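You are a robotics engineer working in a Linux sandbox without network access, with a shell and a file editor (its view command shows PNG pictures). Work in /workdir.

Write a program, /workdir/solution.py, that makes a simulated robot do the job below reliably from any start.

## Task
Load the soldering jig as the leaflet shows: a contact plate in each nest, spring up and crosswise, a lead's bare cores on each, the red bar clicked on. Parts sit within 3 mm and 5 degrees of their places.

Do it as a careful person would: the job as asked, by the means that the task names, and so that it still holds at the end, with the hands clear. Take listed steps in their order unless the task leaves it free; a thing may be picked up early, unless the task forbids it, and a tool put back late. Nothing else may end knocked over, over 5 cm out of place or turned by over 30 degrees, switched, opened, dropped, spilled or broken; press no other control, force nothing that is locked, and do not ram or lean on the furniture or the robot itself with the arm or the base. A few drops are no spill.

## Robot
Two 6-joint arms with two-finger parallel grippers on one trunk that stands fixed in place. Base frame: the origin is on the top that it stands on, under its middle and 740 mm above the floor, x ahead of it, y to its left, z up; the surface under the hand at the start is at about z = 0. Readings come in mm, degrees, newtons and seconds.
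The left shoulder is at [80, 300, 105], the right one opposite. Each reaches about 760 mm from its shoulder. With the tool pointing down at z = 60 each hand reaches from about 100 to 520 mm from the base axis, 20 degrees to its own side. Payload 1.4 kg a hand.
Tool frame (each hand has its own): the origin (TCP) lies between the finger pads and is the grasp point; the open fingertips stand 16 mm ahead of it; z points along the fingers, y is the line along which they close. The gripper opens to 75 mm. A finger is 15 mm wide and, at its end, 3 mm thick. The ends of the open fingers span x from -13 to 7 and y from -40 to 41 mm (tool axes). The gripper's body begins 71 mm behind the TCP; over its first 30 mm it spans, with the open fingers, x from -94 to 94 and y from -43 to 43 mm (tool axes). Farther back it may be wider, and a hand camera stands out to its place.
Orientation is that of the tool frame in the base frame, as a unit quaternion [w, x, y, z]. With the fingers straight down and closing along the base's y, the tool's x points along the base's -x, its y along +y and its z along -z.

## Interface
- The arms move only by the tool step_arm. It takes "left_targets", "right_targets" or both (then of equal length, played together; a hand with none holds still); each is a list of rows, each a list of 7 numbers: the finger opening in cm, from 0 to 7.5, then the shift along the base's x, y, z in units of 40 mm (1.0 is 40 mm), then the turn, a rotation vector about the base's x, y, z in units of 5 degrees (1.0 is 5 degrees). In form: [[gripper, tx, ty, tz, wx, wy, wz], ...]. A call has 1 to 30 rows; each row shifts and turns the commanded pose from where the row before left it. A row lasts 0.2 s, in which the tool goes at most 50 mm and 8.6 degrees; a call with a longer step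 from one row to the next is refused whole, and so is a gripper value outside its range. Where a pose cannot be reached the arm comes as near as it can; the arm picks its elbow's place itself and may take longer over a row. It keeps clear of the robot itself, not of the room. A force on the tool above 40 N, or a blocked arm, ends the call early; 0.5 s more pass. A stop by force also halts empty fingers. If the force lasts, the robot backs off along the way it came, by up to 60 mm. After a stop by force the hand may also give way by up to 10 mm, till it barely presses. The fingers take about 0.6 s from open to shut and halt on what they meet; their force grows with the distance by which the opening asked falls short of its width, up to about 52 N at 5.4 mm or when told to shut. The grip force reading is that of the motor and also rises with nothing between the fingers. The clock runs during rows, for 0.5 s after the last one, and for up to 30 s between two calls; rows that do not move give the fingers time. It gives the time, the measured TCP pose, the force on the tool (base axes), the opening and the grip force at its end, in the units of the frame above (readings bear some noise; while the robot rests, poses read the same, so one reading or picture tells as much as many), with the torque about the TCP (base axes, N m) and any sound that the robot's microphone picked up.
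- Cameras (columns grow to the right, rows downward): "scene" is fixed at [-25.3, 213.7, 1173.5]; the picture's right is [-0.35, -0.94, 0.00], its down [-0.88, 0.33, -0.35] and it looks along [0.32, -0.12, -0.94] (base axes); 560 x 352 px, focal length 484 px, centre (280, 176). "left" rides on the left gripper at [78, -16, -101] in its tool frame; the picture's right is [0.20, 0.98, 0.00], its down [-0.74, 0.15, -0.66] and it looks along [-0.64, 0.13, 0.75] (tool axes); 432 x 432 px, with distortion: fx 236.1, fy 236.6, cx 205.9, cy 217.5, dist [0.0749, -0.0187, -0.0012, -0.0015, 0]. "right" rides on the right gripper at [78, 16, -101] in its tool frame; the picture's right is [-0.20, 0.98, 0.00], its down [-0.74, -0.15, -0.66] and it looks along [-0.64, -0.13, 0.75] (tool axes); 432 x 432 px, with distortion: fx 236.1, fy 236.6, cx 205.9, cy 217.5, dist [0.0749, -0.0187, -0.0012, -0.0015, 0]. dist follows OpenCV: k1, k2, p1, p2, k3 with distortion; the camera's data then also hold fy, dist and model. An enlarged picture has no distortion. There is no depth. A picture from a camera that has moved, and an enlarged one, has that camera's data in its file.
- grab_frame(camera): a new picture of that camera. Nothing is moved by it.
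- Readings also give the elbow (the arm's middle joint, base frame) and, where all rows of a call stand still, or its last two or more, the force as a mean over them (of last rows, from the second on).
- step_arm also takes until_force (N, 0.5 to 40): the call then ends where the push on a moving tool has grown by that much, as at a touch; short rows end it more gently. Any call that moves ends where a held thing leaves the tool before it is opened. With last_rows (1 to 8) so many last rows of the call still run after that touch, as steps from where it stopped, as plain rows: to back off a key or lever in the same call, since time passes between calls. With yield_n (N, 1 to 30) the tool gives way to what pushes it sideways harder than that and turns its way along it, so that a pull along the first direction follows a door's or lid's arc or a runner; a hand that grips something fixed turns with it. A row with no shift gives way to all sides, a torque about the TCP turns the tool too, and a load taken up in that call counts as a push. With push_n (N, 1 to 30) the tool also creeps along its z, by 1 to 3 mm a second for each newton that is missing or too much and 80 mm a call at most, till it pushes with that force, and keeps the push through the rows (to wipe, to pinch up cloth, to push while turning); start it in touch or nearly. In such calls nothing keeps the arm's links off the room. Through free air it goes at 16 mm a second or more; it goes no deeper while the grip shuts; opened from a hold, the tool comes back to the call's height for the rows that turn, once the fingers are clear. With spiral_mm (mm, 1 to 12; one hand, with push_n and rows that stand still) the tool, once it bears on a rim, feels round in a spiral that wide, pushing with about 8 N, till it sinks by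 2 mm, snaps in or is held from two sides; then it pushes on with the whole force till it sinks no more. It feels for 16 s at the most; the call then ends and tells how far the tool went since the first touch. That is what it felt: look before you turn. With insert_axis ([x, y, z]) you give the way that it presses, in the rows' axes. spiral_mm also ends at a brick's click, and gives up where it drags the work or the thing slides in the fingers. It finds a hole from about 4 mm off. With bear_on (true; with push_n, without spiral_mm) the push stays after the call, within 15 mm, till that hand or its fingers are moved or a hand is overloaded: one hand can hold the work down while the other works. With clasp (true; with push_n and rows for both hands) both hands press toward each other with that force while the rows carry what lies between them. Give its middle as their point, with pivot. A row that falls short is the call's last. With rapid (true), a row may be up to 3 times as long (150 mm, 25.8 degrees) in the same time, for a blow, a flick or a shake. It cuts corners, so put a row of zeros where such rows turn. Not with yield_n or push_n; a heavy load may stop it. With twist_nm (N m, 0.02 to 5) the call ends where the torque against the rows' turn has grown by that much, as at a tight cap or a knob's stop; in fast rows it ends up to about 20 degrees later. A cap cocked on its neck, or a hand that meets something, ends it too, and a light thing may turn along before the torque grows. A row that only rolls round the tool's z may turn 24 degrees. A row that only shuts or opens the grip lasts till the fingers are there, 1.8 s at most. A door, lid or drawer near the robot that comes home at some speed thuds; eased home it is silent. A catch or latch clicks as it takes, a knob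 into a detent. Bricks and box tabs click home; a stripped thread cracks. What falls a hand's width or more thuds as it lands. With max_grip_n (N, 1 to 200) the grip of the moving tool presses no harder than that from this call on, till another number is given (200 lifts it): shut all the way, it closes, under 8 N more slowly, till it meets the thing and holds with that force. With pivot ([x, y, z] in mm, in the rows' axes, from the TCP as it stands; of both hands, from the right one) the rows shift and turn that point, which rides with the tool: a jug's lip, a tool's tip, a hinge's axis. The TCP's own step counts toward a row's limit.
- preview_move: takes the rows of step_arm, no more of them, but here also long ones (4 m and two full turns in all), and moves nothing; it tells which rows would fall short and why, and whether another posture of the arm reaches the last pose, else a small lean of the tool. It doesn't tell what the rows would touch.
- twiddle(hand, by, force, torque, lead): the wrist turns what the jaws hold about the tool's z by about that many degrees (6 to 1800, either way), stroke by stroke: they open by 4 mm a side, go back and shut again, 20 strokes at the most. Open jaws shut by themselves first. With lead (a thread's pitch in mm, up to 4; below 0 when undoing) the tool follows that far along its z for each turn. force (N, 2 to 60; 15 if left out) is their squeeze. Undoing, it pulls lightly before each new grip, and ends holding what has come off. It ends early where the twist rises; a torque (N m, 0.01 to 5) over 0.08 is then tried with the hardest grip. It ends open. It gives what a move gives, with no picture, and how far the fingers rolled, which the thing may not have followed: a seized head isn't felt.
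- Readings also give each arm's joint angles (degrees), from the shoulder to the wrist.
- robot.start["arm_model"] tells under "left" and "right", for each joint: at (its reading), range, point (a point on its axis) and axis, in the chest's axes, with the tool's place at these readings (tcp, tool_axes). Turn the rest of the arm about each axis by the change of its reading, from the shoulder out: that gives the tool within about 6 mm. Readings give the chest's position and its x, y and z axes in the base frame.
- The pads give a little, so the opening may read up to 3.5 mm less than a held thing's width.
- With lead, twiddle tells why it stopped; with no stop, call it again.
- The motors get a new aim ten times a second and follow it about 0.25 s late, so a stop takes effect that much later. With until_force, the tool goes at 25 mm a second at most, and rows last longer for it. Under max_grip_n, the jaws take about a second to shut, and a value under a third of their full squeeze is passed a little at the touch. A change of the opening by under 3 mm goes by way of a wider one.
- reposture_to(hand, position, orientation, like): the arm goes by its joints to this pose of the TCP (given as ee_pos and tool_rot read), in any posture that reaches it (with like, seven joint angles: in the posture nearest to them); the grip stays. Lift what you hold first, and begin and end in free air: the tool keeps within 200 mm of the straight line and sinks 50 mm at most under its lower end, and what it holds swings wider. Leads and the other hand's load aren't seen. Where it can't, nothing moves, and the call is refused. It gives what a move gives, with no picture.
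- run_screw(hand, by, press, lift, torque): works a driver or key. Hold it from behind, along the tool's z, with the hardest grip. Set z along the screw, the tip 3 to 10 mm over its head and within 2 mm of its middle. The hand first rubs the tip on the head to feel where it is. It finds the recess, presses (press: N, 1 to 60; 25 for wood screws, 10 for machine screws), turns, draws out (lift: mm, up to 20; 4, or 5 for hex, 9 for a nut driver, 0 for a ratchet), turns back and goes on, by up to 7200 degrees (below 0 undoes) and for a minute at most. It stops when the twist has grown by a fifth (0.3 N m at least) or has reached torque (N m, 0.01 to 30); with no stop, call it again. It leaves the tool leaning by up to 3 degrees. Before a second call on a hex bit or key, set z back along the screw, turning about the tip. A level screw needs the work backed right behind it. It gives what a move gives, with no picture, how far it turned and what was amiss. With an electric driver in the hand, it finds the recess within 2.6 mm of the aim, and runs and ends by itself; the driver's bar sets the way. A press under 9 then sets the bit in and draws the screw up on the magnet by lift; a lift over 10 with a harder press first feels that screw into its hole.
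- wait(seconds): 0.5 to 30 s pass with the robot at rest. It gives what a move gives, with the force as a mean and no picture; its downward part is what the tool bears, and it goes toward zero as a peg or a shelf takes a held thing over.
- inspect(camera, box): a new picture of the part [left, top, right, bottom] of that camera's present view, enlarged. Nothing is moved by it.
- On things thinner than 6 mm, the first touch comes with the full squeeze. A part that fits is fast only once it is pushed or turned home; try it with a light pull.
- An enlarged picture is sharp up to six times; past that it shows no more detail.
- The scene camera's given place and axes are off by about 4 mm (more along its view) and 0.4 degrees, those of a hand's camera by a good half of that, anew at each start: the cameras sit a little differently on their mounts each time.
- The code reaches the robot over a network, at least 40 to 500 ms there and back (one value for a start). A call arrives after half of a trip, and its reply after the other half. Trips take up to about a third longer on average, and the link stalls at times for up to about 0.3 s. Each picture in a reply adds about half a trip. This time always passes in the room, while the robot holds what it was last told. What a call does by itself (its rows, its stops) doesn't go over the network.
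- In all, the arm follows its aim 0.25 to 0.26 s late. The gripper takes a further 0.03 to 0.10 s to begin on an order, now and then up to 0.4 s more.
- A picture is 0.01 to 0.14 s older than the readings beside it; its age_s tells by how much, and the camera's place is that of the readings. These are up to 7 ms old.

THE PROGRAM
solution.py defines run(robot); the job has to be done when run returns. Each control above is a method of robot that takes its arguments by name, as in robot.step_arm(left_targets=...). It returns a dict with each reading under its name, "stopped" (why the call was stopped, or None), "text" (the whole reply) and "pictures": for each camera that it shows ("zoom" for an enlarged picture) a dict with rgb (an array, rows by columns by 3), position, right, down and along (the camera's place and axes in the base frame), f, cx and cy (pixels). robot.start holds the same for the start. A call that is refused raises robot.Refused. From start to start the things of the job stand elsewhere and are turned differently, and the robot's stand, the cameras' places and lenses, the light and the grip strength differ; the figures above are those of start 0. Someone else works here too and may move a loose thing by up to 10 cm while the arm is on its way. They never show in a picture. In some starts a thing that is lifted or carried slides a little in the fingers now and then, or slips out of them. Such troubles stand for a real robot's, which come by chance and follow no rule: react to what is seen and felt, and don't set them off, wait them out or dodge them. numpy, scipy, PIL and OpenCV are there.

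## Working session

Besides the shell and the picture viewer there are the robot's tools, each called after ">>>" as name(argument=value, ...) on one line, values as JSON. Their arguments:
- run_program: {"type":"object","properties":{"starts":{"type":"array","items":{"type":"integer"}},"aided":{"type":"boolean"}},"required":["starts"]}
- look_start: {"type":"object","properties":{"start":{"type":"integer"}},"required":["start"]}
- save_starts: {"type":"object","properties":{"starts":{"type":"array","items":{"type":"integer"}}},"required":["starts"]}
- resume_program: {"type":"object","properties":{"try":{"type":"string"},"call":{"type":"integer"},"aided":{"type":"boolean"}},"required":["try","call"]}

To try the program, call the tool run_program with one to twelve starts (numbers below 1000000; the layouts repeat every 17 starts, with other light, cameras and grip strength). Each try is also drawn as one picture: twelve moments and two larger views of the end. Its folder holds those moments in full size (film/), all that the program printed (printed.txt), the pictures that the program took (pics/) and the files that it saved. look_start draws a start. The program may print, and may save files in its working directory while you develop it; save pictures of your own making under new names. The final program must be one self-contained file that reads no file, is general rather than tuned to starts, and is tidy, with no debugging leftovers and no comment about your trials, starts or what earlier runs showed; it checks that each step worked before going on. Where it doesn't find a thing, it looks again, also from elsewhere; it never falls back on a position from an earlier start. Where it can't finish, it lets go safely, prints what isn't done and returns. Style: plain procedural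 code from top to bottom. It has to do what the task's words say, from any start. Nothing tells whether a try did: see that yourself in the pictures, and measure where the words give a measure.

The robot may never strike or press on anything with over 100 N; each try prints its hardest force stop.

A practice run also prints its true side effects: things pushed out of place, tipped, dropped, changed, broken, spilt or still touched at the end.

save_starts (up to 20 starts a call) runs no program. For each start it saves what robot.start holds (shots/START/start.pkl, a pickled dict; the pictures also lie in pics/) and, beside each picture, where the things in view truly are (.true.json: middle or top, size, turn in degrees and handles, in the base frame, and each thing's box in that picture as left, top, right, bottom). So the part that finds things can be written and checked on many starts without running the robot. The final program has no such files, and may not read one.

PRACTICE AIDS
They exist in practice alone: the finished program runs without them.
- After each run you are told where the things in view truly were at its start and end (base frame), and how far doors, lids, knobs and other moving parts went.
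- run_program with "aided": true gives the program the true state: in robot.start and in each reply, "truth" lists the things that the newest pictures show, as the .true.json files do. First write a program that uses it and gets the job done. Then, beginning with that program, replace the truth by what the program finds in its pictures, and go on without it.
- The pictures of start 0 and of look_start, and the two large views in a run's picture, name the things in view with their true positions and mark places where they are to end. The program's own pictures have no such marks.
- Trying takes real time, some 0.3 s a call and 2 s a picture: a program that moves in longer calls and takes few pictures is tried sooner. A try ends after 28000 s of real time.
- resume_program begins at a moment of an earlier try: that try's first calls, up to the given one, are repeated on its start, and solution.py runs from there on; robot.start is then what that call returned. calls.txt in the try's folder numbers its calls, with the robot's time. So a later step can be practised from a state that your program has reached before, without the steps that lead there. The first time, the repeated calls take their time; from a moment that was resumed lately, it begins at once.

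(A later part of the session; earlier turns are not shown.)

```bash
cd /workdir; cat src/p1_base.py src/p2_view.py
```

```text
"""Load the soldering jig: five contact plates, five leads, then the red clamp bar.

Lengths are in mm, angles in degrees, poses are 4 x 4 matrices. All places are given in the
jig's frame: the origin on the table under its middle, x toward the nests, z up. The hand
cameras measure everything against the jig, which also corrects the arms' own readings.
"""
import itertools
import re
from types import SimpleNamespace

import cv2
import numpy as np
from scipy import fft
from scipy.linalg import block_diag
from scipy.ndimage import gaussian_filter1d
from scipy.spatial import KDTree
from scipy.spatial.transform import Rotation

# The jig.
BASE_HALF, BASE_TOP = (142.5, 155.0), 12.0
LANES = (-100.0, -50.0, 0.0, 50.0, 100.0)
NEST_X, NEST_RADIUS, NEST_TOP, NEST_FLOOR = 118.3, 17.3, 26.1, 22.0
COMB_X, COMB_TOP = (42.7, -83.8), 36.3
RAIL_X, RAIL_TOP = -100.8, 25.3
POST_X, POST_Y, POST_TOP, PIN_TOP = 21.8, 134.1, 31.7, 50.0

# The hand. A finger's sections are: z, its two ends in x, its thickness (tool frame).
TIP_Z, WIDE_OPEN = 16.0, 75.0
FINGER = np.array([(16, -4.8, 5.9, 2.6), (0, -18.5, 7.7, 4), (-15, -28, 8.8, 6),
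                   (-36, -42, 10.3, 13.2), (-62, -60, 12, 24)])
TUCKED = np.array([0.0, -3, 105, 70, 90, 0])                 # joints with the hand drawn in
FRICTION = np.array([0.32, 0.84, 0.54, 0.30, 0.31, 0.30])   # how far each joint trails its aim
PICTURE = 432
HOVER = 28.0                                                # the hand's height for a last look

# The part of the table that is mapped, and the size of a map's cell.
MAP_RANGE, CELL = ((-440, 400), (-760, 760)), 2.0
TABLE_EDGE, BOARD_TOP = -700.0, 18.0

RANDOM = np.random.default_rng(0)


# ---------------------------------------------------------------------------------------------
# Geometry

def pose(shift=(0, 0, 0), turn=(0, 0, 0)):
    """Pose, or array of poses, from a shift and a rotation vector."""
    shift, turn = np.broadcast_arrays(np.asarray(shift, float), np.asarray(turn, float))
    result = np.zeros(shift.shape[:-1] + (4, 4))
    rotation = Rotation.from_rotvec(np.radians(turn).reshape(-1, 3)).as_matrix()
    result[..., :3, :3] = rotation.reshape(shift.shape[:-1] + (3, 3))
    result[..., :3, 3] = shift
    result[..., 3, 3] = 1
    return result


def frame(axes, origin):
    """Pose from its three axes and its origin."""
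    result = pose(origin)
    result[:3, :3] = Rotation.from_matrix(np.transpose(axes)).as_matrix()
    return result


def inverse(T):
    return np.linalg.inv(T)


def carry(T, points):
    """Points of a pose's own frame in the outer frame."""
    return np.asarray(points, float) @ np.swapaxes(T[..., :3, :3], -1, -2) + T[..., None, :3, 3]


def difference(T, start):
    """Shift and rotation vector, in outer axes, that lead from start to T."""
    rotation = T[..., :3, :3] @ np.swapaxes(start[..., :3, :3], -1, -2)
    turn = Rotation.from_matrix(rotation.reshape(-1, 3, 3)).as_rotvec(degrees=True)
    shift = T[..., :3, 3] - start[..., :3, 3]
    return np.concatenate([shift, turn.reshape(shift.shape)], -1)


def nudged(T, change):
    """The pose shifted, and turned about its own origin, in outer axes."""
    change = np.asarray(change, float)
    result = pose(turn=change[..., 3:]) @ T
    result[..., :3, 3] = T[..., :3, 3] + change[..., :3]
    return result


def raised(T, height):
    return pose((0, 0, height)) @ T


def unit(vector):
    return vector / np.linalg.norm(vector, axis=-1, keepdims=True)


def yaw_of(T):
    return np.degrees(np.arctan2(T[..., 1, 0], T[..., 0, 0]))


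def tilt_of(T):
    return np.degrees(np.arccos(np.clip(T[..., 2, 2], -1, 1)))


def roll_of(T):
    return np.degrees(np.arctan2(T[..., 2, 1], T[..., 2, 2]))


def rolled(T, angle):
    """The pose turned about its own x axis."""
    return T @ pose(turn=np.multiply.outer(angle, (1, 0, 0)))


def wrapped(angle):
    return (angle + 180) % 360 - 180


def hand_pose(point, yaw=0.0, pitch=0.0):
    """Tool pose, fingers down. Its camera looks along yaw; pitch leans the fingers that way."""
    return pose(point, (0, 0, yaw)) @ pose(turn=(0, 180 - pitch, 0))


# ---------------------------------------------------------------------------------------------
# The arms

# What makes the true pose differ from the readings, and how large each part may be:
# the arm's place beside the jig, joint offsets, the hand's seat, sag, and play in the joints.
ERROR_SIZE = np.array([14, 10, 4, 0.3, 0.6, 2.5] + [0.01, 0.7, 1.0, 2.5, 1.5, 3.5]
                      + [1.5, 1.5, 1.5, 0.25, 0.25, 0.5] + [0.01, 0.3, 0.4, 0.5, 0.5, 0.01]
                      + [0.04, 0.03, 0.03, 0.03, 0.04, 0.04])
ERROR_MEAN = np.array([0, 0, 0, 0, -0.4] + [0.0] * 19 + [0.07, 0, 0, 0.02, 0.03, 0.02])


def new_arm(robot, side, sounds):
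    """Everything known about one arm: its chain of joints, its state and its corrections."""
    start = robot.start
    model = start["arm_model"][side]
    joints = [i for i, axis in enumerate(model["axis"]) if any(axis)]
    chest = frame(start["chest axes"], start["chest position"])
    axes = unit(np.array(model["axis"])[joints]) @ chest[:3, :3].T
    points = carry(chest, np.array(model["point"])[joints])
    screws = np.zeros((6, 4, 4))
    screws[:, :3, :3] = np.cross(np.eye(3), axes[:, None])
    screws[:, :3, 3] = np.cross(points, axes)
    zero = np.array(model["at"])[joints]
    arm = SimpleNamespace(
        robot=robot, side=side, outward=1 if side == "left" else -1, joints=joints, axes=axes,
        points=points, screws=screws, zero=zero, limits=np.array(model["range"])[joints].T,
        tool=chest @ frame(model["tool_axes"], model["tcp"]), base=pose((-350, 0, 0)),
        fix=np.eye(4), errors=ERROR_MEAN.copy(), doubt=np.eye(len(ERROR_SIZE)), sightings=[],
        q=zero, slack=np.zeros(6), trim=np.zeros(6), settlings=0,
        opening=WIDE_OPEN, held=None, sounds=sounds)
    take_readings(arm, start)
    arm.aim, arm.aim_q = arm.read, arm.q
    lens = start["pictures"][side]
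    arm.lens, arm.mount = lens, inverse(arm.read) @ camera_pose(lens)
    arm.camera = arm.mount
    return arm


def camera_pose(picture):
    return frame([picture["right"], picture["down"], picture["along"]], picture["position"])


def chain(arm, q):
    """Tool pose in the robot's frame as the motors see it, with the joints' axes and places."""
    angles = np.radians(q - arm.zero)[..., None, None]
    T = np.broadcast_to(np.eye(4), np.shape(q)[:-1] + (4, 4))
    axes, points = [], []
    for j, screw in enumerate(arm.screws):
        axes.append(T[..., :3, :3] @ arm.axes[j])
        points.append(T[..., :3, :3] @ arm.points[j] + T[..., :3, 3])
        angle = angles[..., j, :, :]
        T = T @ (np.eye(4) + np.sin(angle) * screw + (1 - np.cos(angle)) * (screw @ screw))
    return T @ arm.tool, np.stack(axes, -2), np.stack(points, -2)


def true_chain(arm, q, slack=0.0, errors=None):
    """Like chain, but where the tool truly is, in the jig's frame."""
    errors = arm.errors if errors is None else errors
    place, offset, seat, sag, play = np.split(errors, 5, -1)
    T, axes, points = chain(arm, q)
    hand = T[..., :3, 3] - 44 * T[..., :3, 0] - 100 * T[..., :3, 2]
    load = np.zeros(np.shape(q))
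    for mass, beyond in ((points[..., 2, :], 2), (points[..., 3, :], 3), (hand, 5)):
        lever = np.cross(mass[..., None, :] - points, (0, 0, -1))
        load[..., :beyond] += (lever * axes).sum(-1)[..., :beyond] / 300
    T, axes, points = chain(arm, q + offset + sag * load + play * slack)
    base = arm.fix @ arm.base @ pose(place[..., :3], place[..., 3:])
    return (base @ T @ pose(seat[..., :3], seat[..., 3:]),
            axes @ np.swapaxes(base[..., :3, :3], -1, -2), carry(base, points))


def tool_pose(arm):
    return true_chain(arm, arm.q, arm.slack)[0]


def solve(arm, target, q=None, model=true_chain, rounds=9):
    """Joint angles for tool poses, and whether each pose is in reach with room to spare."""
    if q is None:
        local = inverse(arm.base) @ target
        wrist = carry(local, [(-44, 0, -166)])[..., 0, :] - arm.points[0]
        bearing = np.degrees(np.arctan2(wrist[..., 1], wrist[..., 0]))
        roll = wrapped(np.degrees(np.arctan2(-local[..., 0, 1], local[..., 1, 1])) - bearing)
        q = np.tile([0.0, 20, 85, 65, 90, 0], target.shape[:-2] + (1,))
        q[..., 0], q[..., 5] = bearing * np.sign(arm.axes[0, 2]), roll * np.sign(arm.axes[5, 2])
    for _ in range(rounds):
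        T, axes, points = model(arm, q)
        miss = difference(target, T)
        motion = np.concatenate([np.radians(np.cross(axes, T[..., None, :3, 3] - points)), axes], -1)
        normal = motion @ np.swapaxes(motion, -1, -2) + 1e-4 * np.eye(6)
        step = np.linalg.solve(normal, motion @ miss[..., None])[..., 0]
        q = q + step / np.maximum(1, np.abs(step).max(-1, keepdims=True) / 25)
    return q, (np.abs(miss).max(-1) < 0.5) & (spare(arm, q) > 2.5)


def spare(arm, q):
    """How far the joints are from the nearest end of their ranges."""
    return np.minimum(q - arm.limits[0], arm.limits[1] - q).min(-1)


def take_readings(arm, reply):
    w, x, y, z = reply[arm.side + "_tool_rot"]
    arm.read = pose(reply[arm.side + "_ee_pos"],
                    Rotation.from_quat([x, y, z, w]).as_rotvec(degrees=True))
    coarse = np.array(reply[arm.side + "_joint angles"])[arm.joints]
    q = solve(arm, arm.read, coarse, chain, 2)[0]
    arm.slack = np.clip(arm.slack - (q - arm.q) / 0.2, -1, 1)
    arm.q, arm.width = q, reply[arm.side + "_width"]
    arm.force = np.array(reply[arm.side + "_force"])
    listen(arm, reply)


def listen(arm, reply):
    arm.sounds += re.findall("snap|pop", str(reply.get("heard")))


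def send(arm, path, opening=None, **options):
    """Command a list of joint vectors, one a row or more. Returns the reply and whether all ran."""
    arm.opening = arm.opening if opening is None else opening
    aims, last = [], arm.aim_q
    for q in path:
        between = chain(arm, np.linspace(last, q, 9))[0]
        steps = difference(between[1:], between[:-1])
        size = np.maximum(np.linalg.norm(steps[:, :3], axis=1) / 42,
                          np.linalg.norm(steps[:, 3:], axis=1) / 7.6).max() * 8
        aims += list(np.linspace(last, q, int(size) + 2)[1:])
        last = q
    for first in range(0, len(aims), 30):
        poses = np.concatenate([[arm.aim], chain(arm, np.array(aims[first:first + 30]))[0]])
        steps = difference(poses[1:], poses[:-1]) / (40, 40, 40, 5, 5, 5)
        rows = [[float(arm.opening) / 10] + step.tolist() for step in steps]
        reply = arm.robot.step_arm(**{arm.side + "_targets": rows}, **options)
        take_readings(arm, reply)
        if reply["stopped"] or any("out of reach" in key for key in reply):
            arm.aim, arm.aim_q, arm.trim = arm.read, arm.q, np.zeros(6)
            return reply, False
        arm.aim, arm.aim_q = poses[-1], aims[first:first + 30][-1]
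    return reply, True


def tremor(q, rows=8, size=1.6):
    """A dying tremor about q. It shakes the joints free of their friction, so they settle on q."""
    swing = FRICTION * (1, 1, -1, 1, 1, 1) * RANDOM.choice((-1, 1))
    return [q + swing * (-1) ** k * part for k, part in enumerate(np.linspace(size, 0.6, rows))] + [q]


def leading(arm, path):
    """Aims that run ahead of a path of joint vectors by what the joints trail."""
    steps = np.diff([arm.q] + list(path), axis=0)
    return list(path + FRICTION * np.tanh(steps / 0.15) + arm.trim)


def glide(arm, target, step=15.0, settle=True, opening=None):
    """Move the tool along a straight line. Returns whether it got there."""
    here = tool_pose(arm)
    change = difference(target, here)
    count = int(max(np.linalg.norm(change[:3]) / step, np.linalg.norm(change[3:]) / 6)) + 1
    line = nudged(here, np.linspace(0, 1, count + 1)[1:, None] * change)
    path = solve(arm, line, np.tile(arm.q, (count, 1)))[0]
    if spare(arm, path).min() < 0.5:
        return False
    aims = leading(arm, path) + (tremor(path[-1] + arm.trim) if settle else [])
    done = send(arm, aims, opening)[1]
    if done and settle:
        arm.trim = np.clip(arm.trim + (path[-1] - arm.q) / min(1.5 + arm.settlings, 4), -1.5, 1.5)
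        arm.settlings += 1
    return done


def set_fingers(arm, opening, **options):
    """Open or shut the fingers where the hand stands."""
    return send(arm, [arm.aim_q] * (2 + int(abs(opening - arm.width) / 25)), opening, **options)[0]


# ---------------------------------------------------------------------------------------------
# Pictures

def finger_corners(width, grow=0.0):
    """Corners of both fingers' sections in the tool frame: finger, section, corner, xyz."""
    return np.array([[[(x, side * (width / 2 + y), z + grow) for x in (back - grow, front + grow)
                       for y in (-grow, thick + grow)] for z, back, front, thick in FINGER]
                     for side in (-1, 1)])


def to_pixels(view, points):
    """Pixel coordinates of points given in the camera's frame."""
    depth = np.maximum(points[..., 2:], 5)
    return points[..., :2] / depth * view.f + view.centre


def project(view, points):
    return to_pixels(view, carry(inverse(view.pose), points))


def look(arm, point=None, zoom=1.0):
    """Take a picture with the hand's camera, enlarged about a point if one is given."""
    half = PICTURE / 2 / zoom
    centre = np.full(2, PICTURE / 2)
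    if point is not None:
        x, y, z = carry(inverse(tool_pose(arm) @ arm.camera), [point])[0]
        ray = np.array([x, y]) / max(z, 5)
        ray *= 1 + arm.lens.get("dist", [0])[0] * min(ray @ ray, 1)
        centre = np.clip(ray * arm.lens["f"] + (arm.lens["cx"], arm.lens["cy"]), half, PICTURE - half)
    box = [int(round(edge)) for edge in (*(centre - half), *(centre + half))]
    for _ in range(3):
        reply = arm.robot.inspect(camera=arm.side, box=box)
        listen(arm, reply)
        picture = reply["pictures"]["zoom"]
        if np.abs(difference(camera_pose(picture), arm.read @ arm.mount)).max() < 4:
            break
        take_readings(arm, arm.robot.wait(seconds=0.5))
    view = SimpleNamespace(
        arm=arm, rgb=picture["rgb"], f=picture["f"], width=arm.width, slack=arm.slack,
        centre=np.array([picture["cx"], picture["cy"]]) - 0.5, maps={}, q=arm.q)
    place_view(view)
    return view


def place_view(view):
    """Set a view's camera pose from what is known of its arm, and mask out the hand."""
    arm = view.arm
    view.pose = true_chain(arm, view.q, view.slack)[0] @ arm.camera
    view.free = np.ones(view.rgb.shape[:2], np.uint8)
    pieces = [finger[k:k + 2].reshape(-1, 3) for finger in finger_corners(view.width, 1.0)
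              for k in range(len(FINGER) - 1)]
    pieces.append(np.array(list(itertools.product((-90, 4), (-70, 70), (-63, -130)))))
    for piece in pieces:
        corners = to_pixels(view, carry(inverse(arm.camera), piece))
        cv2.fillConvexPoly(view.free, cv2.convexHull(np.rint(corners).astype(np.int32)), 0)


def sample(image, pixels, outside=0.0):
    """Image values at an array of pixel coordinates."""
    flat = np.clip(pixels, -99, 9999).reshape(-1, 2).astype(np.float32)
    padded = np.concatenate([flat, np.zeros((-len(flat) % 1024, 2), np.float32)]).reshape(-1, 1024, 2)
    values = cv2.remap(image.astype(np.float32, copy=False), padded, None, cv2.INTER_LINEAR,
                       borderMode=cv2.BORDER_CONSTANT, borderValue=outside)
    return values.reshape((-1,) + image.shape[2:])[:len(flat)].reshape(pixels.shape[:-1] + image.shape[2:])
```

```bash
cd /workdir; cat src/p3_fit.py src/p4_shapes.py
```

```text
# ---------------------------------------------------------------------------------------------
# Fitting a known shape to pictures
#
# A shape is a function of the camera's place that lists the edges seen from there. A row holds
# a point, the edge's direction, and a mix of log colours that is higher on the edge's left.

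SWELL = 1
BLUE, RED, COPPER, CRIMSON, ANY = np.array([(0, 0, 1), (1, 0, 0), (1, 0, -1), (1, -1, 0), (0, 0, 0)])


def line(start, end, spacing, colour):
    start, end = np.array(start, float), np.array(end, float)
    count = int(np.linalg.norm(end - start) / spacing) + 1
    points = start + (np.arange(count)[:, None] + 0.5) / count * (end - start)
    return np.hstack([points, np.tile(np.r_[unit(end - start), colour], (count, 1))])


def ring(centre, radius, count, colour):
    """A level circle, with the colour higher inside when seen from above."""
    angles = np.arange(count) * 2 * np.pi / count
    outward = np.c_[np.cos(angles), np.sin(angles), 0 * angles]
    return np.hstack([centre + radius * outward, np.cross((0, 0, 1), outward),
                      np.tile(colour, (count, 1))])


def rectangle(x0, x1, y0, y1, z, spacing, colour):
    corners = [(x0, y0, z), (x1, y0, z), (x1, y1, z), (x0, y1, z)]
    return np.vstack([line(corners[k - 1], corners[k], spacing, colour) for k in range(4)])


def box_outline(eye, low, high, spacing, colour):
    """The outline of a box as seen from eye, with the colour higher inside."""
    ends = np.array([low, high], float)
    facing, edges = np.array([eye < ends[0], eye > ends[1]]), [np.zeros((0, 9))]
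    for k, a, b in itertools.product(range(3), (0, 1), (0, 1)):
        i, j = (k + 1) % 3, (k + 2) % 3
        if facing[a, i] != facing[b, j]:
            corners = ends.copy()
            corners[:, i], corners[:, j] = ends[a, i], ends[b, j]
            if np.cross(corners[1] - corners[0], ends.mean(0) - corners[0]) @ (eye - corners[0]) < 0:
                corners = corners[::-1]
            edges.append(line(*corners, spacing, colour))
    return np.vstack(edges)


def rod_outline(eye, start, end, radii, spacing, colour):
    """The two sides of a round rod as seen from eye, with the colour higher inside."""
    start, end = np.array(start, float), np.array(end, float)
    left = unit(np.cross(eye - start, end - start))
    first, last = np.broadcast_to(radii, 2)
    return np.vstack([line(start - first * left, end - last * left, spacing, colour),
                      line(end + last * left, start + first * left, spacing, colour)])


def unhidden(edges, eye, low, high):
    """The edges that a box does not hide from eye."""
    rays = eye - edges[:, :3] + 1e-9
    crossings = np.sort([(low - edges[:, :3]) / rays, (high - edges[:, :3]) / rays], axis=0)
    return edges[np.maximum(crossings[0].max(1), 0.003) > crossings[1].min(1)]


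def behind_comb(points, eye):
    """Whether one of the jig's combs stands between each point and eye."""
    rays, hidden = eye - points + 1e-9, False
    for face in np.add.outer(COMB_X, (-5, 5)).flat:
        part = (face - points[..., 0]) / rays[..., 0]
        _, y, z = np.moveaxis(points + part[..., None] * rays, -1, 0)
        hidden = hidden | (part > 0) & (part < 1) & (abs(y) < 115) & (z < COMB_TOP - 1.5)
    return hidden


def log_colours(view, blur):
    """The picture's log colours, blurred by about so many pixels."""
    level = int(round(2 * np.log2(blur)))
    if level not in view.maps:
        view.maps[level] = cv2.GaussianBlur(np.log(view.rgb.astype(np.float32) + 12), (0, 0),
                                            2 ** (level / 2))
    return view.maps[level]


def profiles(view, shape, T, spread, bins, grain):
    """Edge strength in bins across each visible edge, and how far a nudge of T moves the edge.
    A seventh kind of nudge is the swell by which light and blur make dark things seem thicker.

    The bins span the spread of the pose, but are no finer than grain (mm) or a pixel allows.
    """
    rows = shape(carry(inverse(T), [view.pose[:3, 3]])[0])
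    points = carry(T, rows[:, :3])
    local = carry(inverse(view.pose), points)
    pixels = to_pixels(view, local)
    seen = (sample(view.free, pixels) > 0.99) & (local[:, 2] > 30) & ~behind_comb(points, view.pose[:3, 3])
    if seen.sum() < 4:
        return np.zeros((0, 2 * bins + 1)), np.zeros((0, 7))
    rows, points, local, pixels = rows[seen], points[seen], local[seen], pixels[seen]
    along = unit(project(view, points + 0.1 * rows[:, 3:6] @ T[:3, :3].T) - pixels + 1e-9)
    left = along[:, ::-1] * (1, -1)
    slope = np.c_[left, -(left * local[:, :2]).sum(1) / local[:, 2]] * view.f / local[:, 2:]
    slope = slope @ view.pose[:3, :3].T
    motion = np.hstack([slope, np.radians(np.cross(points - T[:3, 3], slope))])
    reach = 2.5 * np.sqrt(np.percentile(((motion @ spread) * motion).sum(1), 75))
    width = max(0.8, reach / bins, grain * view.f / np.median(local[:, 2]))
    places = pixels[:, None] + left[:, None] * width * np.arange(-bins - 0.5, bins + 1)[:, None]
    steps = np.diff(sample(log_colours(view, width), places), axis=1)
    colour = rows[:, None, 6:]
    strength = np.where(colour.any(-1), (steps * colour).sum(-1), np.abs(steps).max(-1))
    free = sample(view.free, places) > 0.99
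    swell = np.tanh(3 * steps.sum(1).mean(-1)) * np.hypot(0.4, 0.2 * view.f / local[:, 2])
    return strength * (free[:, 1:] & free[:, :-1]), np.c_[motion, swell] / width


def gather(views, *arguments):
    return [np.vstack(part) for part in zip(*[profiles(view, *arguments) for view in views])]


def search(views, shape, T, spread, grain):
    """Coarse fit: draw poses about T and close in on those whose edges find most support."""
    bins = 24
    for blurs in ((2.5, 2, 1.5, 1), (2, 1.5, 1)):
        strength, motion = gather(views, shape, T, spread, bins, grain)
        if not len(strength):
            break
        mean = np.zeros(6)
        for blur in blurs:
            support = gaussian_filter1d(np.clip(strength, 0, 0.12), blur, axis=1)
            support[:, [0, -1]] = 0.01
            draws = RANDOM.multivariate_normal(mean, spread, 1200)
            hits = np.clip(np.rint(draws @ motion[:, :6].T).astype(int) + bins, 0, 2 * bins)
            best = draws[np.argsort(-support[np.arange(len(support)), hits].sum(1))[:36]]
            mean, spread = best.mean(0), 1.3 * np.cov(best.T)
        T, spread = nudged(T, mean), 1.5 * spread
    return T


def refine(views, shape, T, spread, grain, expected=None):
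    """Fine fit from T, held near the expected pose by its spread.

    Gives the pose, what the pictures tell of it (an inverse covariance), the count of edges
    in view, and the share of them that were found.
    """
    expected, bins = T if expected is None else expected, 4
    stiffness = block_diag(np.linalg.inv(spread), SWELL)
    for coarse in (2.5, 1.6, 1, 1):
        strength, motion = gather(views, shape, T, 0 * spread, bins, grain * coarse)
        before, middle, after = strength[:, :-2], strength[:, 1:-1], strength[:, 2:]
        peaks = (middle > before) & (middle >= after) & (middle > 0.025)
        worth = peaks * np.clip(middle, 0, 0.3) * np.exp(-(np.arange(1 - bins, bins) / 3.5) ** 2)
        pick = np.arange(len(worth)), worth.argmax(1)
        bend = np.minimum(before - 2 * middle + after, -1e-6)[pick]
        offsets = pick[1] + 1 - bins + 0.5 * (before - after)[pick] / bend
        found = peaks[pick]
        offsets, drift, change = offsets * found, np.r_[difference(T, expected), 0], np.zeros(7)
        for tolerance in (1.5, 1, 0.7, 0.7, 0.7):
            weights = found / (1 + ((offsets - motion @ change) / tolerance) ** 2) ** 2
            told = motion.T @ (motion * weights[:, None])
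            change = np.linalg.solve(told + stiffness, motion.T @ (weights * offsets) - stiffness @ drift)
        T = nudged(T, change[:6])
    return SimpleNamespace(pose=T, told=told[:6, :6], edges=len(weights), swell=change[6],
                           share=weights.sum() / max(len(weights), 1))


def fit(views, shape, T, spread, grain, tries=1):
    """The best of the fine fits from T itself and from some coarse fits."""
    starts = [T] + [search(views, shape, T, spread, grain) for _ in range(tries)]
    return max((refine(views, shape, start, spread, grain, T) for start in starts), key=merit)


def best_guess(views, shape, guesses, spread, grain, keep=4):
    """The best fine fit from among many guesses at the pose."""
    def support(T):
        strength = gather(views, shape, T, 0 * spread, 1, 2.5 * grain)[0]
        return (np.clip(strength.max(1), 0, 0.15) - 0.03).sum() / (len(strength) + 1) ** 0.5

    return max((refine(views, shape, T, spread, grain) for T in sorted(guesses, key=support)[-keep:]),
               key=merit)


def merit(result):
    return (result.share - 0.15) * result.edges ** 0.5


def spread_of(shift, turn, axes=np.eye(4)):
    """Covariance of a pose from the sizes of its errors along and about the axes of a pose."""
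    sizes = np.kron(np.eye(2), axes[:3, :3]) * np.r_[np.broadcast_to(shift, 3), np.broadcast_to(turn, 3)]
    return sizes @ sizes.T


# ---------------------------------------------------------------------------------------------
# Shapes

def comb_teeth():
    """Corners x0, x1, y0, y1 of the tops of the combs' teeth."""
    ends = [-115] + [lane + side for lane in LANES for side in (-6.5, 6.5)] + [115]
    return [(x - 5, x + 5, y0, y1) for x in COMB_X for y0, y1 in zip(ends[::2], ends[1::2])]


JIG_EDGES = np.vstack(
    [rectangle(RAIL_X - 2, RAIL_X + 2, -118, 118, RAIL_TOP, 8, BLUE)]
    + [rectangle(*tooth, COMB_TOP, 5, BLUE) for tooth in comb_teeth()]
    + [ring((NEST_X, lane, NEST_TOP), NEST_RADIUS, 24, BLUE) for lane in LANES]
    + [ring((POST_X, y, POST_TOP), 9, 16, BLUE) for y in (-POST_Y, POST_Y)])


def jig_shape(eye):
    base = box_outline(eye, (-BASE_HALF[0], -BASE_HALF[1], 0.5), (*BASE_HALF, BASE_TOP), 8, -BLUE)
    return np.vstack([base, JIG_EDGES])


def fingertip_shape(eye):
    """Outline of the ends of the wide open fingers, in the tool frame."""
    edges = []
    for side in (-1, 1):
        corners = ([(front, thick, z) for z, _, front, thick in FINGER[2::-1]]
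                   + [(FINGER[0, 2], 0, TIP_Z)] + [(back, 0, z) for z, back, _, _ in FINGER[:3]])
        corners = (np.array(corners) + (0, WIDE_OPEN / 2 + 0.4, 0)) * (1, side, 1)
        edges += [line(a, b, np.linalg.norm(b - a) / 7.5, -side * RED)
                  for a, b in zip(corners, corners[1:])]
    return np.vstack(edges)


# A plate: the origin is under its disc, the spring stands along y, its foot points to -x.
DISC_RADIUS, DISC_TOP = 13.45, 2.7
SPRING_X = -3.0
CROSSBAR = np.array([(SPRING_X - 0.4, -14.15, 10.5), (SPRING_X + 0.4, 14.15, 13.9)])
STEM = np.array([(SPRING_X - 0.4, -2.6, 3.3), (SPRING_X + 0.4, 2.6, 10.5)])
NOTCHES = np.array([180, 102, 19, -52, -126])
RIVETS = ((-8.5, 0), (1.2, 8.45), (6.7, 5.2), (4.9, -7), (-4.65, -7.1))


def disc_shape(eye, notched=False):
    """The outline of a plate's black disc."""
    edges = ring((0, 0, 0), DISC_RADIUS, 60, -RED)
    if notched:
        angles = np.degrees(np.arctan2(edges[:, 1], edges[:, 0]))
        apart = np.abs(wrapped(angles[:, None] - NOTCHES)).min(1)
        edges[apart < 4, :2] *= 0.87
        edges = edges[(apart < 4) | (apart > 13)]
    from_below = eye[2] < DISC_TOP / 2
    wall_seen = ((eye - edges[:, :3])[:, :2] * edges[:, :2]).sum(1) > 0
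    edges[:, 2] = np.where(wall_seen == from_below, DISC_TOP - 0.1, 0.1)
    edges[:, 3:6] *= -1 if from_below else 1
    return edges


def plate_shape(eye):
    spring = np.vstack([box_outline(eye, *CROSSBAR, 2.5, ANY)]
                       + [line((SPRING_X, y, 4.5), (SPRING_X, y, 9), 2, ANY) for y in STEM[:, 1]])
    if eye[2] < DISC_TOP / 2:
        return np.vstack([disc_shape(eye, True), unhidden(spring, eye, (-12, -12, 0), (12, 12, DISC_TOP))]
                         + [ring((x, y, 0), 2.25, 8, -COPPER) for x, y in RIVETS])
    face = np.vstack([disc_shape(eye, True), line((-4, -2.6, 3.25), (-10, -2.6, 3.25), 1.5, -BLUE),
                      line((-10, 2.6, 3.25), (-4, 2.6, 3.25), 1.5, -BLUE)]
                     + [ring((x, y, 3.3), 2.15, 8, COPPER) for x, y in RIVETS])
    return np.vstack([spring, unhidden(unhidden(face, eye, *CROSSBAR), eye, *STEM)])


# A lead: the origin is the middle of its grommet, x runs to the bare cores, the red one at +y.
CABLE_RADIUS, CORE_RADIUS, SHEATH_END, CORES_END = 2.8, 0.95, 166.9, 204.0
GROMMET = np.array([(-6.1, 2.7), (-4.3, 5.7), (-1.3, 6.35), (-1.29, 4.75), (1.6, 4.75), (1.61, 6.4),
                    (4.1, 6.15), (4.11, 3.8), (8.9, 3.3)])     # x and radius
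CORES = np.array([[[(-8, 2.3, -0.65), (-16, 5.3, -1.7)], [(180, 2.4, -0.4), (CORES_END, 4.7, -0.4)]],
                  [[(-8, -2.1, -0.3), (-18, -5.4, -1.4)], [(180, -2.4, -0.4), (CORES_END, -4.7, -0.4)]]])


def grommet_outline(eye):
    """The grommet's outline, which is that of all its cross sections seen at a slant."""
    slant = max(abs(eye[0]) / np.hypot(eye[1], eye[2]), 0.02)
    sections, x = np.arange(GROMMET[0, 0], GROMMET[-1, 0], 0.1), np.arange(-10, 8.5, 0.1)
    squares = np.interp(sections, *GROMMET.T) ** 2 - ((x[:, None] - sections) / slant) ** 2
    curve = np.c_[x, np.sqrt(squares.max(1).clip(0))]
    curve = curve[curve[:, 1] > 1]
    length = np.r_[0, np.linalg.norm(np.diff(curve, axis=0), axis=1).cumsum()]
    before, points, after = [np.transpose([np.interp(np.arange(2.5, length[-1], 1.1) + step, length, column)
                                           for column in curve.T]) for step in (-0.2, 0, 0.2)]
    left = unit(np.cross(eye, (1, 0, 0)))
    return np.vstack([np.c_[points @ plane, -side * unit(after - before) @ plane, np.tile(-RED, (len(points), 1))]
                      for side, plane in ((-1, [(1, 0, 0), -left]), (1, [(1, 0, 0), left]))])


def lead_shape(eye):
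    edges = [grommet_outline(eye), rod_outline(eye, (11, 0, 0), (SHEATH_END - 2, 0, 0), CABLE_RADIUS, 5, -RED)]
    for (rear, front), colour in zip(CORES, (CRIMSON, -CRIMSON)):
        edges += [rod_outline(eye, *rear, CORE_RADIUS, 1.8, colour), rod_outline(eye, *front, CORE_RADIUS, 3, colour)]
    for x, y, forward, colour in ((SHEATH_END, 1.9, -1, CRIMSON), (SHEATH_END, -1.9, -1, -CRIMSON),
                                  (CORES_END, 0, 1, -RED), (CORES_END, -4.7, 1, -CRIMSON)):
        across = forward * 0.6 * unit(np.cross(eye - (x, y, 0), (1, 0, 0)))
        edges.append(line((x, y, 0) - across, (x, y, 0) + across, 0.5, colour))
    return np.vstack(edges)


# The bar: the origin is under its middle, x runs along it.
BEAM = np.array([(-146, -10.9, 0), (146, 10.9, 9.9)])
HANDLE = np.array([(-29.4, -7, 9.9), (29.4, 7, 27.6)])


def bar_shape(eye):
    beam = np.vstack([box_outline(eye, *BEAM, 6, CRIMSON)]
                     + [ring((x, 0, BEAM[1, 2]), 3.8, 12, -RED) for x in (-POST_Y, POST_Y)])
    return np.vstack([unhidden(beam, eye, *HANDLE), box_outline(eye, *HANDLE, 2.5, ANY)])
```

```bash
cd /workdir; cat src/p5_move.py src/p6_find.py
```

```text
# ---------------------------------------------------------------------------------------------
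# Keeping clear

BODY = np.array([(x, y, z) for y in (-50, -25, 0, 25, 50) for z in (-71, -101)
                 for x in np.linspace(-94, 8, 6)]
                + [(x, y, z) for y in (-37, -12, 12, 37)
                   for x, z in ((94, -87), (62, -115), (110, -105), (35, -120))])


def map_points(height, cell=CELL):
    """The points of a level map of the table, rows along x and columns along y."""
    x, y = np.meshgrid(*[np.arange(low, high, cell) for low, high in MAP_RANGE], indexing="ij")
    return np.stack([x, y, np.full(x.shape, float(height))], -1).astype(np.float32)


def map_cells(points):
    """Row and column of the map's cells under some points."""
    return tuple(np.clip(np.rint((points[..., k] - low) / CELL), 0, (high - low) / CELL - 1).astype(int)
                 for k, (low, high) in enumerate(MAP_RANGE))


def widened(heights, margin):
    size = 2 * int(round(margin / CELL)) + 1
    return cv2.dilate(heights, cv2.getStructuringElement(cv2.MORPH_ELLIPSE, (size, size)))


def fixed_heights(arms):
    """Height map of the jig and of what must be left alone: leaflet, stock, walls and robot."""
    x, y, heights = map_points(0).transpose(2, 0, 1)
    parts = [((abs(x) < BASE_HALF[0]) & (abs(y) < BASE_HALF[1]), BASE_TOP),
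             ((abs(x - RAIL_X) < 3) & (abs(y) < 119), RAIL_TOP),
             (np.hypot(x - POST_X, abs(y) - POST_Y) < 10, POST_TOP),
             (np.hypot(x - POST_X, abs(y) - POST_Y) < 4, PIN_TOP),
             ((x > 160) & (abs(y) < 215), np.minimum(10 + 2 * (x - 160), 275)),
             (x > 215, 90), ((x > 345) | (y > 685), 2000)]
    parts += [((abs(x - comb) < 6) & (abs(y) < 119), COMB_TOP) for comb in COMB_X]
    parts += [(np.hypot(x - NEST_X, y - lane) < NEST_RADIUS, NEST_TOP) for lane in LANES]
    for point, radius, top in [((20, 0, 0), 55, 2000)] + [(arm.points[0], 60, 130) for arm in arms]:
        place = carry(arms[0].base, [point])[0]
        parts.append((np.hypot(x - place[0], y - place[1]) < radius, top))
    for inside, top in parts:
        heights = np.maximum(heights, inside * top)
    return heights.astype(np.float32)


def loose_heights(job, without=None):
    """Height map of the boards and of the parts that lie about."""
    heights = np.zeros_like(job.fixed)
    for thing in job.things:
        if thing is not without:
            points = carry(thing.pose, thing.kind.points)
            np.maximum.at(heights, map_cells(points), points[:, 2])
    return np.maximum(widened(heights, 3), job.boards)


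def obstacles(job, without=None):
    """The height maps against which the fingers, the hand's body and the arm are checked."""
    loose = loose_heights(job, without)
    everything = np.maximum(job.fixed, loose)
    return SimpleNamespace(fixed=job.fixed, loose=loose, everything=everything,
                           close=widened(everything, 4), near=widened(everything, 12), far=job.far)


def finger_points(opening):
    levels = np.array([16, 12, 8, 4, 0, -7, -15, -25, -36, -48, -60])
    back, front, thick = [np.interp(-levels, -FINGER[:, 0], column) for column in FINGER.T[1:]]
    return np.array([(x, side * (opening / 2 + y), z) for z, x0, x1, t in zip(levels, back, front, thick)
                     for x in np.linspace(x0, x1, 4) for y in (0, t) for side in (-1, 1)])


def height_over(heights, points):
    """The least height of the points, along their last axis, over a height map."""
    return (points[..., 2] - heights[map_cells(points)]).min(-1)


def body_clearance(arm, q, room):
    """Tool poses for joint angles, and the room left under the hand's body and the wrist."""
    T, _, joints = true_chain(arm, q)
    wrist = np.concatenate([joints[..., 3:5, :], carry(T, [(-44, 0, -130)])], -2)
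    body = carry(T, BODY)
    shoulder = np.linalg.norm((body - joints[..., :1, :])[..., :2], axis=-1).min(-1)
    return T, np.minimum.reduce([height_over(room.near, body), height_over(room.far, wrist) - 40, shoulder - 72])


def clearance(arm, q, room):
    """The room left under the whole hand and what it holds."""
    T, gap = body_clearance(arm, q, room)
    points = finger_points(arm.opening)[::3]
    if arm.held:
        points = np.vstack([points, carry(arm.grip, arm.held.kind.hull)])
    return np.minimum(gap, height_over(room.near, carry(T, points)))


def travel(job, arm, goal):
    """Go to joint angles by the lowest of several arched routes that stays clear."""
    room = obstacles(job, arm.held)
    arches = [(0, 0), (0, 4), (0, 8), (0.25, 6), (0, 14), (0.5, 10), (0.3, 20), (1, 8), (1, 22)]
    routes = np.array([[arm.q] + [q + (TUCKED - q) * (0, fold, fold, fold, fold, 0) - (0, lift, 0, 0, 0, 0)
                                  for q in (arm.q, goal)] + [goal] for fold, lift in arches])
    dense = np.concatenate([np.linspace(routes[:, k], routes[:, k + 1], count, axis=1)
                            for k, count in enumerate((8, 30, 8))], 1)
    gaps, places = clearance(arm, dense, room), true_chain(arm, dense)[0][..., :3, 3]
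    wanted = np.minimum.reduce([np.full(gaps.shape, 25.0)] + [
        gaps[:, [end]] + 0.25 * np.linalg.norm(places - places[:, [end]], axis=-1) for end in (0, -1)])
    best = np.argmax(np.minimum((gaps - wanted).min(1), -2))
    route = list(routes[best, 1:]) if best else [goal]
    arm.fix, arm.trim, arm.settlings = np.eye(4), np.array([0, -0.2, 0, 0, 0, 0]), 0
    return send(arm, leading(arm, route) + [goal])[1]


def park(job, arm):
    """Draw the hand in and turn the arm outward, clear of the work."""
    outward = 50 * arm.outward * np.sign(arm.axes[0, 2])
    goal = TUCKED + (outward, 0, 0, 0, 0, 0)
    if np.abs(arm.q - goal).max() > 5:
        travel(job, arm, goal)


def take_turn(job, arm):
    """Make way for one arm: only one is over the work at a time."""
    for other in job.arms:
        if other is not arm:
            park(job, other)


# ---------------------------------------------------------------------------------------------
# Finding the jig, and correcting the arms by it

def features(view):
    """How black, how bright red and how brown each pixel of a view is, from 0 to 1."""
    if "features" not in view.maps:
        colours = log_colours(view, 1)
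        warmth = colours[..., 0] - colours[..., 1]
        warmth -= min(np.percentile(warmth[view.free > 0], 10), 0.15)
        hollow = cv2.morphologyEx(colours[..., 0], cv2.MORPH_BLACKHAT, np.ones((61, 61)))
        black = np.clip(2 * hollow - 0.8, 0, 1) * np.clip(1.4 - 4 * warmth, 0, 1)
        view.maps["features"] = np.dstack([black, 4 * warmth - 2.4, 2.5 * warmth]).clip(0, 1)
    return view.maps["features"]


def from_above(views, height, cell=CELL):
    """Maps of the three features at one height, as means over the views, and their weight."""
    points = map_points(height, cell)
    total, weight = np.zeros_like(points), np.zeros_like(points[..., :1])
    for view in views:
        eye = view.pose[:3, 3].astype(np.float32)
        near = np.ix_(abs(points[:, 0, 0] - eye[0]) < 1.6 * eye[2], abs(points[0, :, 1] - eye[1]) < 1.6 * eye[2])
        local = (points[near] - eye) @ view.pose[:3, :3].astype(np.float32)
        if local.size:
            pixels = to_pixels(view, local)
            steepness = (eye[2] - height) ** 2 / (local ** 2).sum(-1)
            worth = (sample(view.free, pixels) * (local[..., 2] > 30) * steepness ** 2)[..., None]
            total[near] += worth * sample(features(view), pixels)
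            weight[near] += worth
    return (*np.moveaxis(total / (weight + 2e-3), -1, 0), weight[..., 0])


def rough_jig(views):
    """Pose of the big brown base in the frame that the views are placed in."""
    cell = 5.0
    _, _, brown, weight = from_above(views, BASE_TOP, cell)
    brown = (brown - 0.42) * np.minimum(weight * 20, 1)
    offsets = cell * np.stack(np.mgrid[-48:49, -48:49], -1)
    options = []
    for yaw in range(-24, 25, 4):
        outside = (np.abs(offsets @ pose(turn=(0, 0, yaw))[:2, :2]) - BASE_HALF).max(-1)
        template = np.select([outside < -30, outside < 0, outside < 25], [0.3, 1.0, -1.0], 0.0)
        score = cv2.filter2D(brown, -1, template / template.clip(0).sum(), borderType=cv2.BORDER_CONSTANT)
        place = map_points(0, cell)[np.unravel_index(score.argmax(), score.shape)]
        options.append((score.max(), pose(place, (0, 0, yaw))))
    return max(options, key=lambda option: option[0])


def jig_as_seen(arm, view, errors):
    """The nudge by which the jig would seem displaced in a view, were these the arm's errors."""
    truly = true_chain(arm, np.broadcast_to(view.q, errors.shape[:-1] + (6,)), view.slack, errors)[0]
    return difference(view.pose @ inverse(truly @ arm.camera), np.eye(4))


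def sensitivity(arm, view):
    """How the jig seems displaced in a view: now, and for each unit of each error's size."""
    trials = arm.errors + np.vstack([np.zeros(len(ERROR_SIZE)), 0.1 * np.diag(ERROR_SIZE)])
    seen = jig_as_seen(arm, view, trials)
    return seen[0], (seen[1:] - seen[0]).T / 0.1


def wobble(view, shift, turn):
    """Spread of the jig's seeming pose that comes of a small unknown shift and turn of the hand."""
    lever = np.eye(6)
    lever[:3, 3:] = np.radians(np.cross(np.eye(3), view.pose[:3, 3] + 100 * view.pose[:3, 2]))
    return lever @ spread_of(shift, turn) @ lever.T


def learn_errors(arm):
    """Fit the arm's errors to all its sightings of the jig."""
    for _ in range(3):
        normal, pull = np.eye(len(ERROR_SIZE)), (ERROR_MEAN - arm.errors) / ERROR_SIZE
        for view, doubt in arm.sightings:
            miss, slope = sensitivity(arm, view)
            trust = np.linalg.inv(doubt)
            trust /= 1 + miss @ trust @ miss / 60 * (len(arm.sightings) > 4)
            normal += slope.T @ trust @ slope
            pull -= slope.T @ trust @ miss
        arm.doubt = np.linalg.inv(normal)
        arm.errors = arm.errors + ERROR_SIZE * (arm.doubt @ pull)


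def find_jig(view):
    """Fit the jig in a view, searching as widely as the arm's errors are in doubt."""
    arm = view.arm
    place_view(view)
    slope = sensitivity(arm, view)[1]
    spread = slope @ arm.doubt @ slope.T + wobble(view, 1.0, 0.2)
    return fit([view], jig_shape, np.eye(4), spread, 0.4, tries=2 if arm.sightings else 5)


def learn_from(views):
    """Learn an arm's errors from its views of the jig, the clearest first."""
    arm, views = views[0].arm, list(views)
    while views:
        results = [find_jig(view) for view in views[:1 if len(arm.sightings) > 1 else None]]
        best = np.argmax([merit(result) for result in results])
        view, result = views.pop(best), results[best]
        note("  jig", arm.side, result.share, result.edges, difference(result.pose, np.eye(4)))
        if result.edges >= 100 and result.share > 0.3:
            view.pose = inverse(result.pose) @ view.pose
            doubt = np.linalg.inv(result.told / 2 + 1e-3 * np.eye(6)) + wobble(view, 0.4, 0.06)
            arm.sightings.append((SimpleNamespace(**vars(view)), doubt))
            learn_errors(arm)


def align(arm):
    """Correct the hand's pose where it stands by a picture of the jig."""
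    view = look(arm)
    result = fit([view], jig_shape, np.eye(4), wobble(view, 1.5, 0.25), 0.4)
    if result.edges >= 40 and result.share > 0.35:
        arm.fix = inverse(result.pose) @ arm.fix
    return result


def in_sight(arm, T, points):
    """How many of the points the camera would show clear of the fingers, from tool poses."""
    x, y, z = np.moveaxis(carry(inverse(T @ arm.camera), points), -1, 0)
    return ((abs(x) < 0.8 * z) & (y > -0.8 * z) & (y < 0.25 * z) & (z < 420)
            & ((y < -0.15 * z) | (abs(x) > 0.25 * z))).sum(-1)


def swing_pose(arm, bearing, radius, height, pitch=0.0, turn=0.0):
    """Tool pose by its bearing (outward of straight ahead) and distance from the shoulder."""
    angle = np.radians(bearing * arm.outward)
    point = arm.points[0] * (1, 1, 0) + (radius * np.cos(angle), radius * np.sin(angle), height)
    return arm.base @ hand_pose(point, bearing * arm.outward + turn, pitch)


def find_fingertips(arm):
    """Correct the camera's place on the hand by where it shows the open fingers, against the
    clearest of a few backgrounds."""
    best, camera = 0.25, arm.camera
    for bearing in (0, 45, 20):
        send(arm, [solve(arm, swing_pose(arm, bearing, 225, 135))[0]], WIDE_OPEN)
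        view = look(arm, carry(tool_pose(arm), [(0, 0, 5)])[0], 2.2)
        view.free[:] = 1
        result = fit([view], fingertip_shape, tool_pose(arm), spread_of(3, 0.15), 0.3, tries=5)
        if result.share > best:
            best, camera = result.share, inverse(result.pose) @ view.pose
    arm.camera = camera
    note("fingers", arm.side, best, difference(arm.camera, arm.mount))


def first_look(job):
    """Look round with the hands drawn in. Finds the fingertips and, roughly, the jig."""
    for arm in job.arms:
        find_fingertips(arm)
    for pitch, radius, height in ((0, 225, 135), (20, 300, 160)):
        for arm in job.arms:
            for bearing in (-58, -20, 18, 55):
                send(arm, [solve(arm, swing_pose(arm, bearing, radius, height, pitch))[0]], 0)
                job.views.append(look(arm))
        score, jig = rough_jig(job.views)
        if score > 0.12:
            for arm in job.arms:
                arm.base = inverse(jig) @ arm.base
            return True
    return False


def calibrate(job, arm):
    """Look at the jig from varied postures till the arm's errors are known."""
    take_turn(job, arm)
    count = 1500
    points = RANDOM.uniform((-230, -300, 95), (90, 300, 150), (count, 3))
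    poses = (pose(points, np.outer(RANDOM.uniform(-150, 150, count), (0, 0, 1)))
             @ pose(turn=np.outer(180 - RANDOM.uniform(-25, 30, count), (0, 1, 0)))
             @ pose(turn=np.outer(RANDOM.uniform(-15, 15, count), (1, 0, 0))))
    q, usable = solve(arm, poses)
    shown = in_sight(arm, poses, JIG_EDGES[:, :3]) * usable * (clearance(arm, q, obstacles(job)) > 45)
    options = q[np.argsort(-shown)[:max(12, min(120, (shown > 190).sum()))]]
    goal, views = options[0], []
    for _ in range(7):
        travel(job, arm, goal)
        views.append(look(arm))
        apart = np.linalg.norm((options[:, None] - [view.q for view in views]) * (1, 1, 1, 1, 1, 0.4), axis=-1)
        goal = options[apart.min(1).argmax()]
    learn_from(views)
    job.views += views
    for view in job.views:
        place_view(view)
    return len(arm.sightings) >= 5


def survey(job, offset=0.0):
    """Photograph the table within reach of both arms; offset varies the viewpoints."""
    views = []
    for arm in job.arms:
        take_turn(job, arm)
        set_fingers(arm, 0)
        room = obstacles(job)
        for radius, height, pitch, bearings in ((215, 135, 0, (60, 20, -20, -58)),
                                                (345, 125, 0, (-66, -40, -14, 12, 38, 64)),
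                                                (440, 125, 20, (46, 20, -6, -30, -54))):
            for bearing in bearings:
                q, usable = solve(arm, swing_pose(arm, bearing + offset * 12, radius + abs(offset) * 15,
                                                  height, pitch, offset * 25))
                if usable and clearance(arm, q, room) > 25 and travel(job, arm, q):
                    views.append(look(arm))
    return views


def new_job(robot):
    sounds = []
    arms = [new_arm(robot, side, sounds) for side in ("left", "right")]
    return SimpleNamespace(arms=arms, things=[], views=[], sounds=sounds)


def set_up(job):
    """Find the jig and correct both arms by it. Returns whether that worked."""
    if not first_look(job):
        return False
    job.fixed = fixed_heights(job.arms)
    job.far, job.boards = widened(job.fixed, 46), np.zeros_like(job.fixed)
    return all([calibrate(job, arm) or calibrate(job, arm) for arm in job.arms])
```

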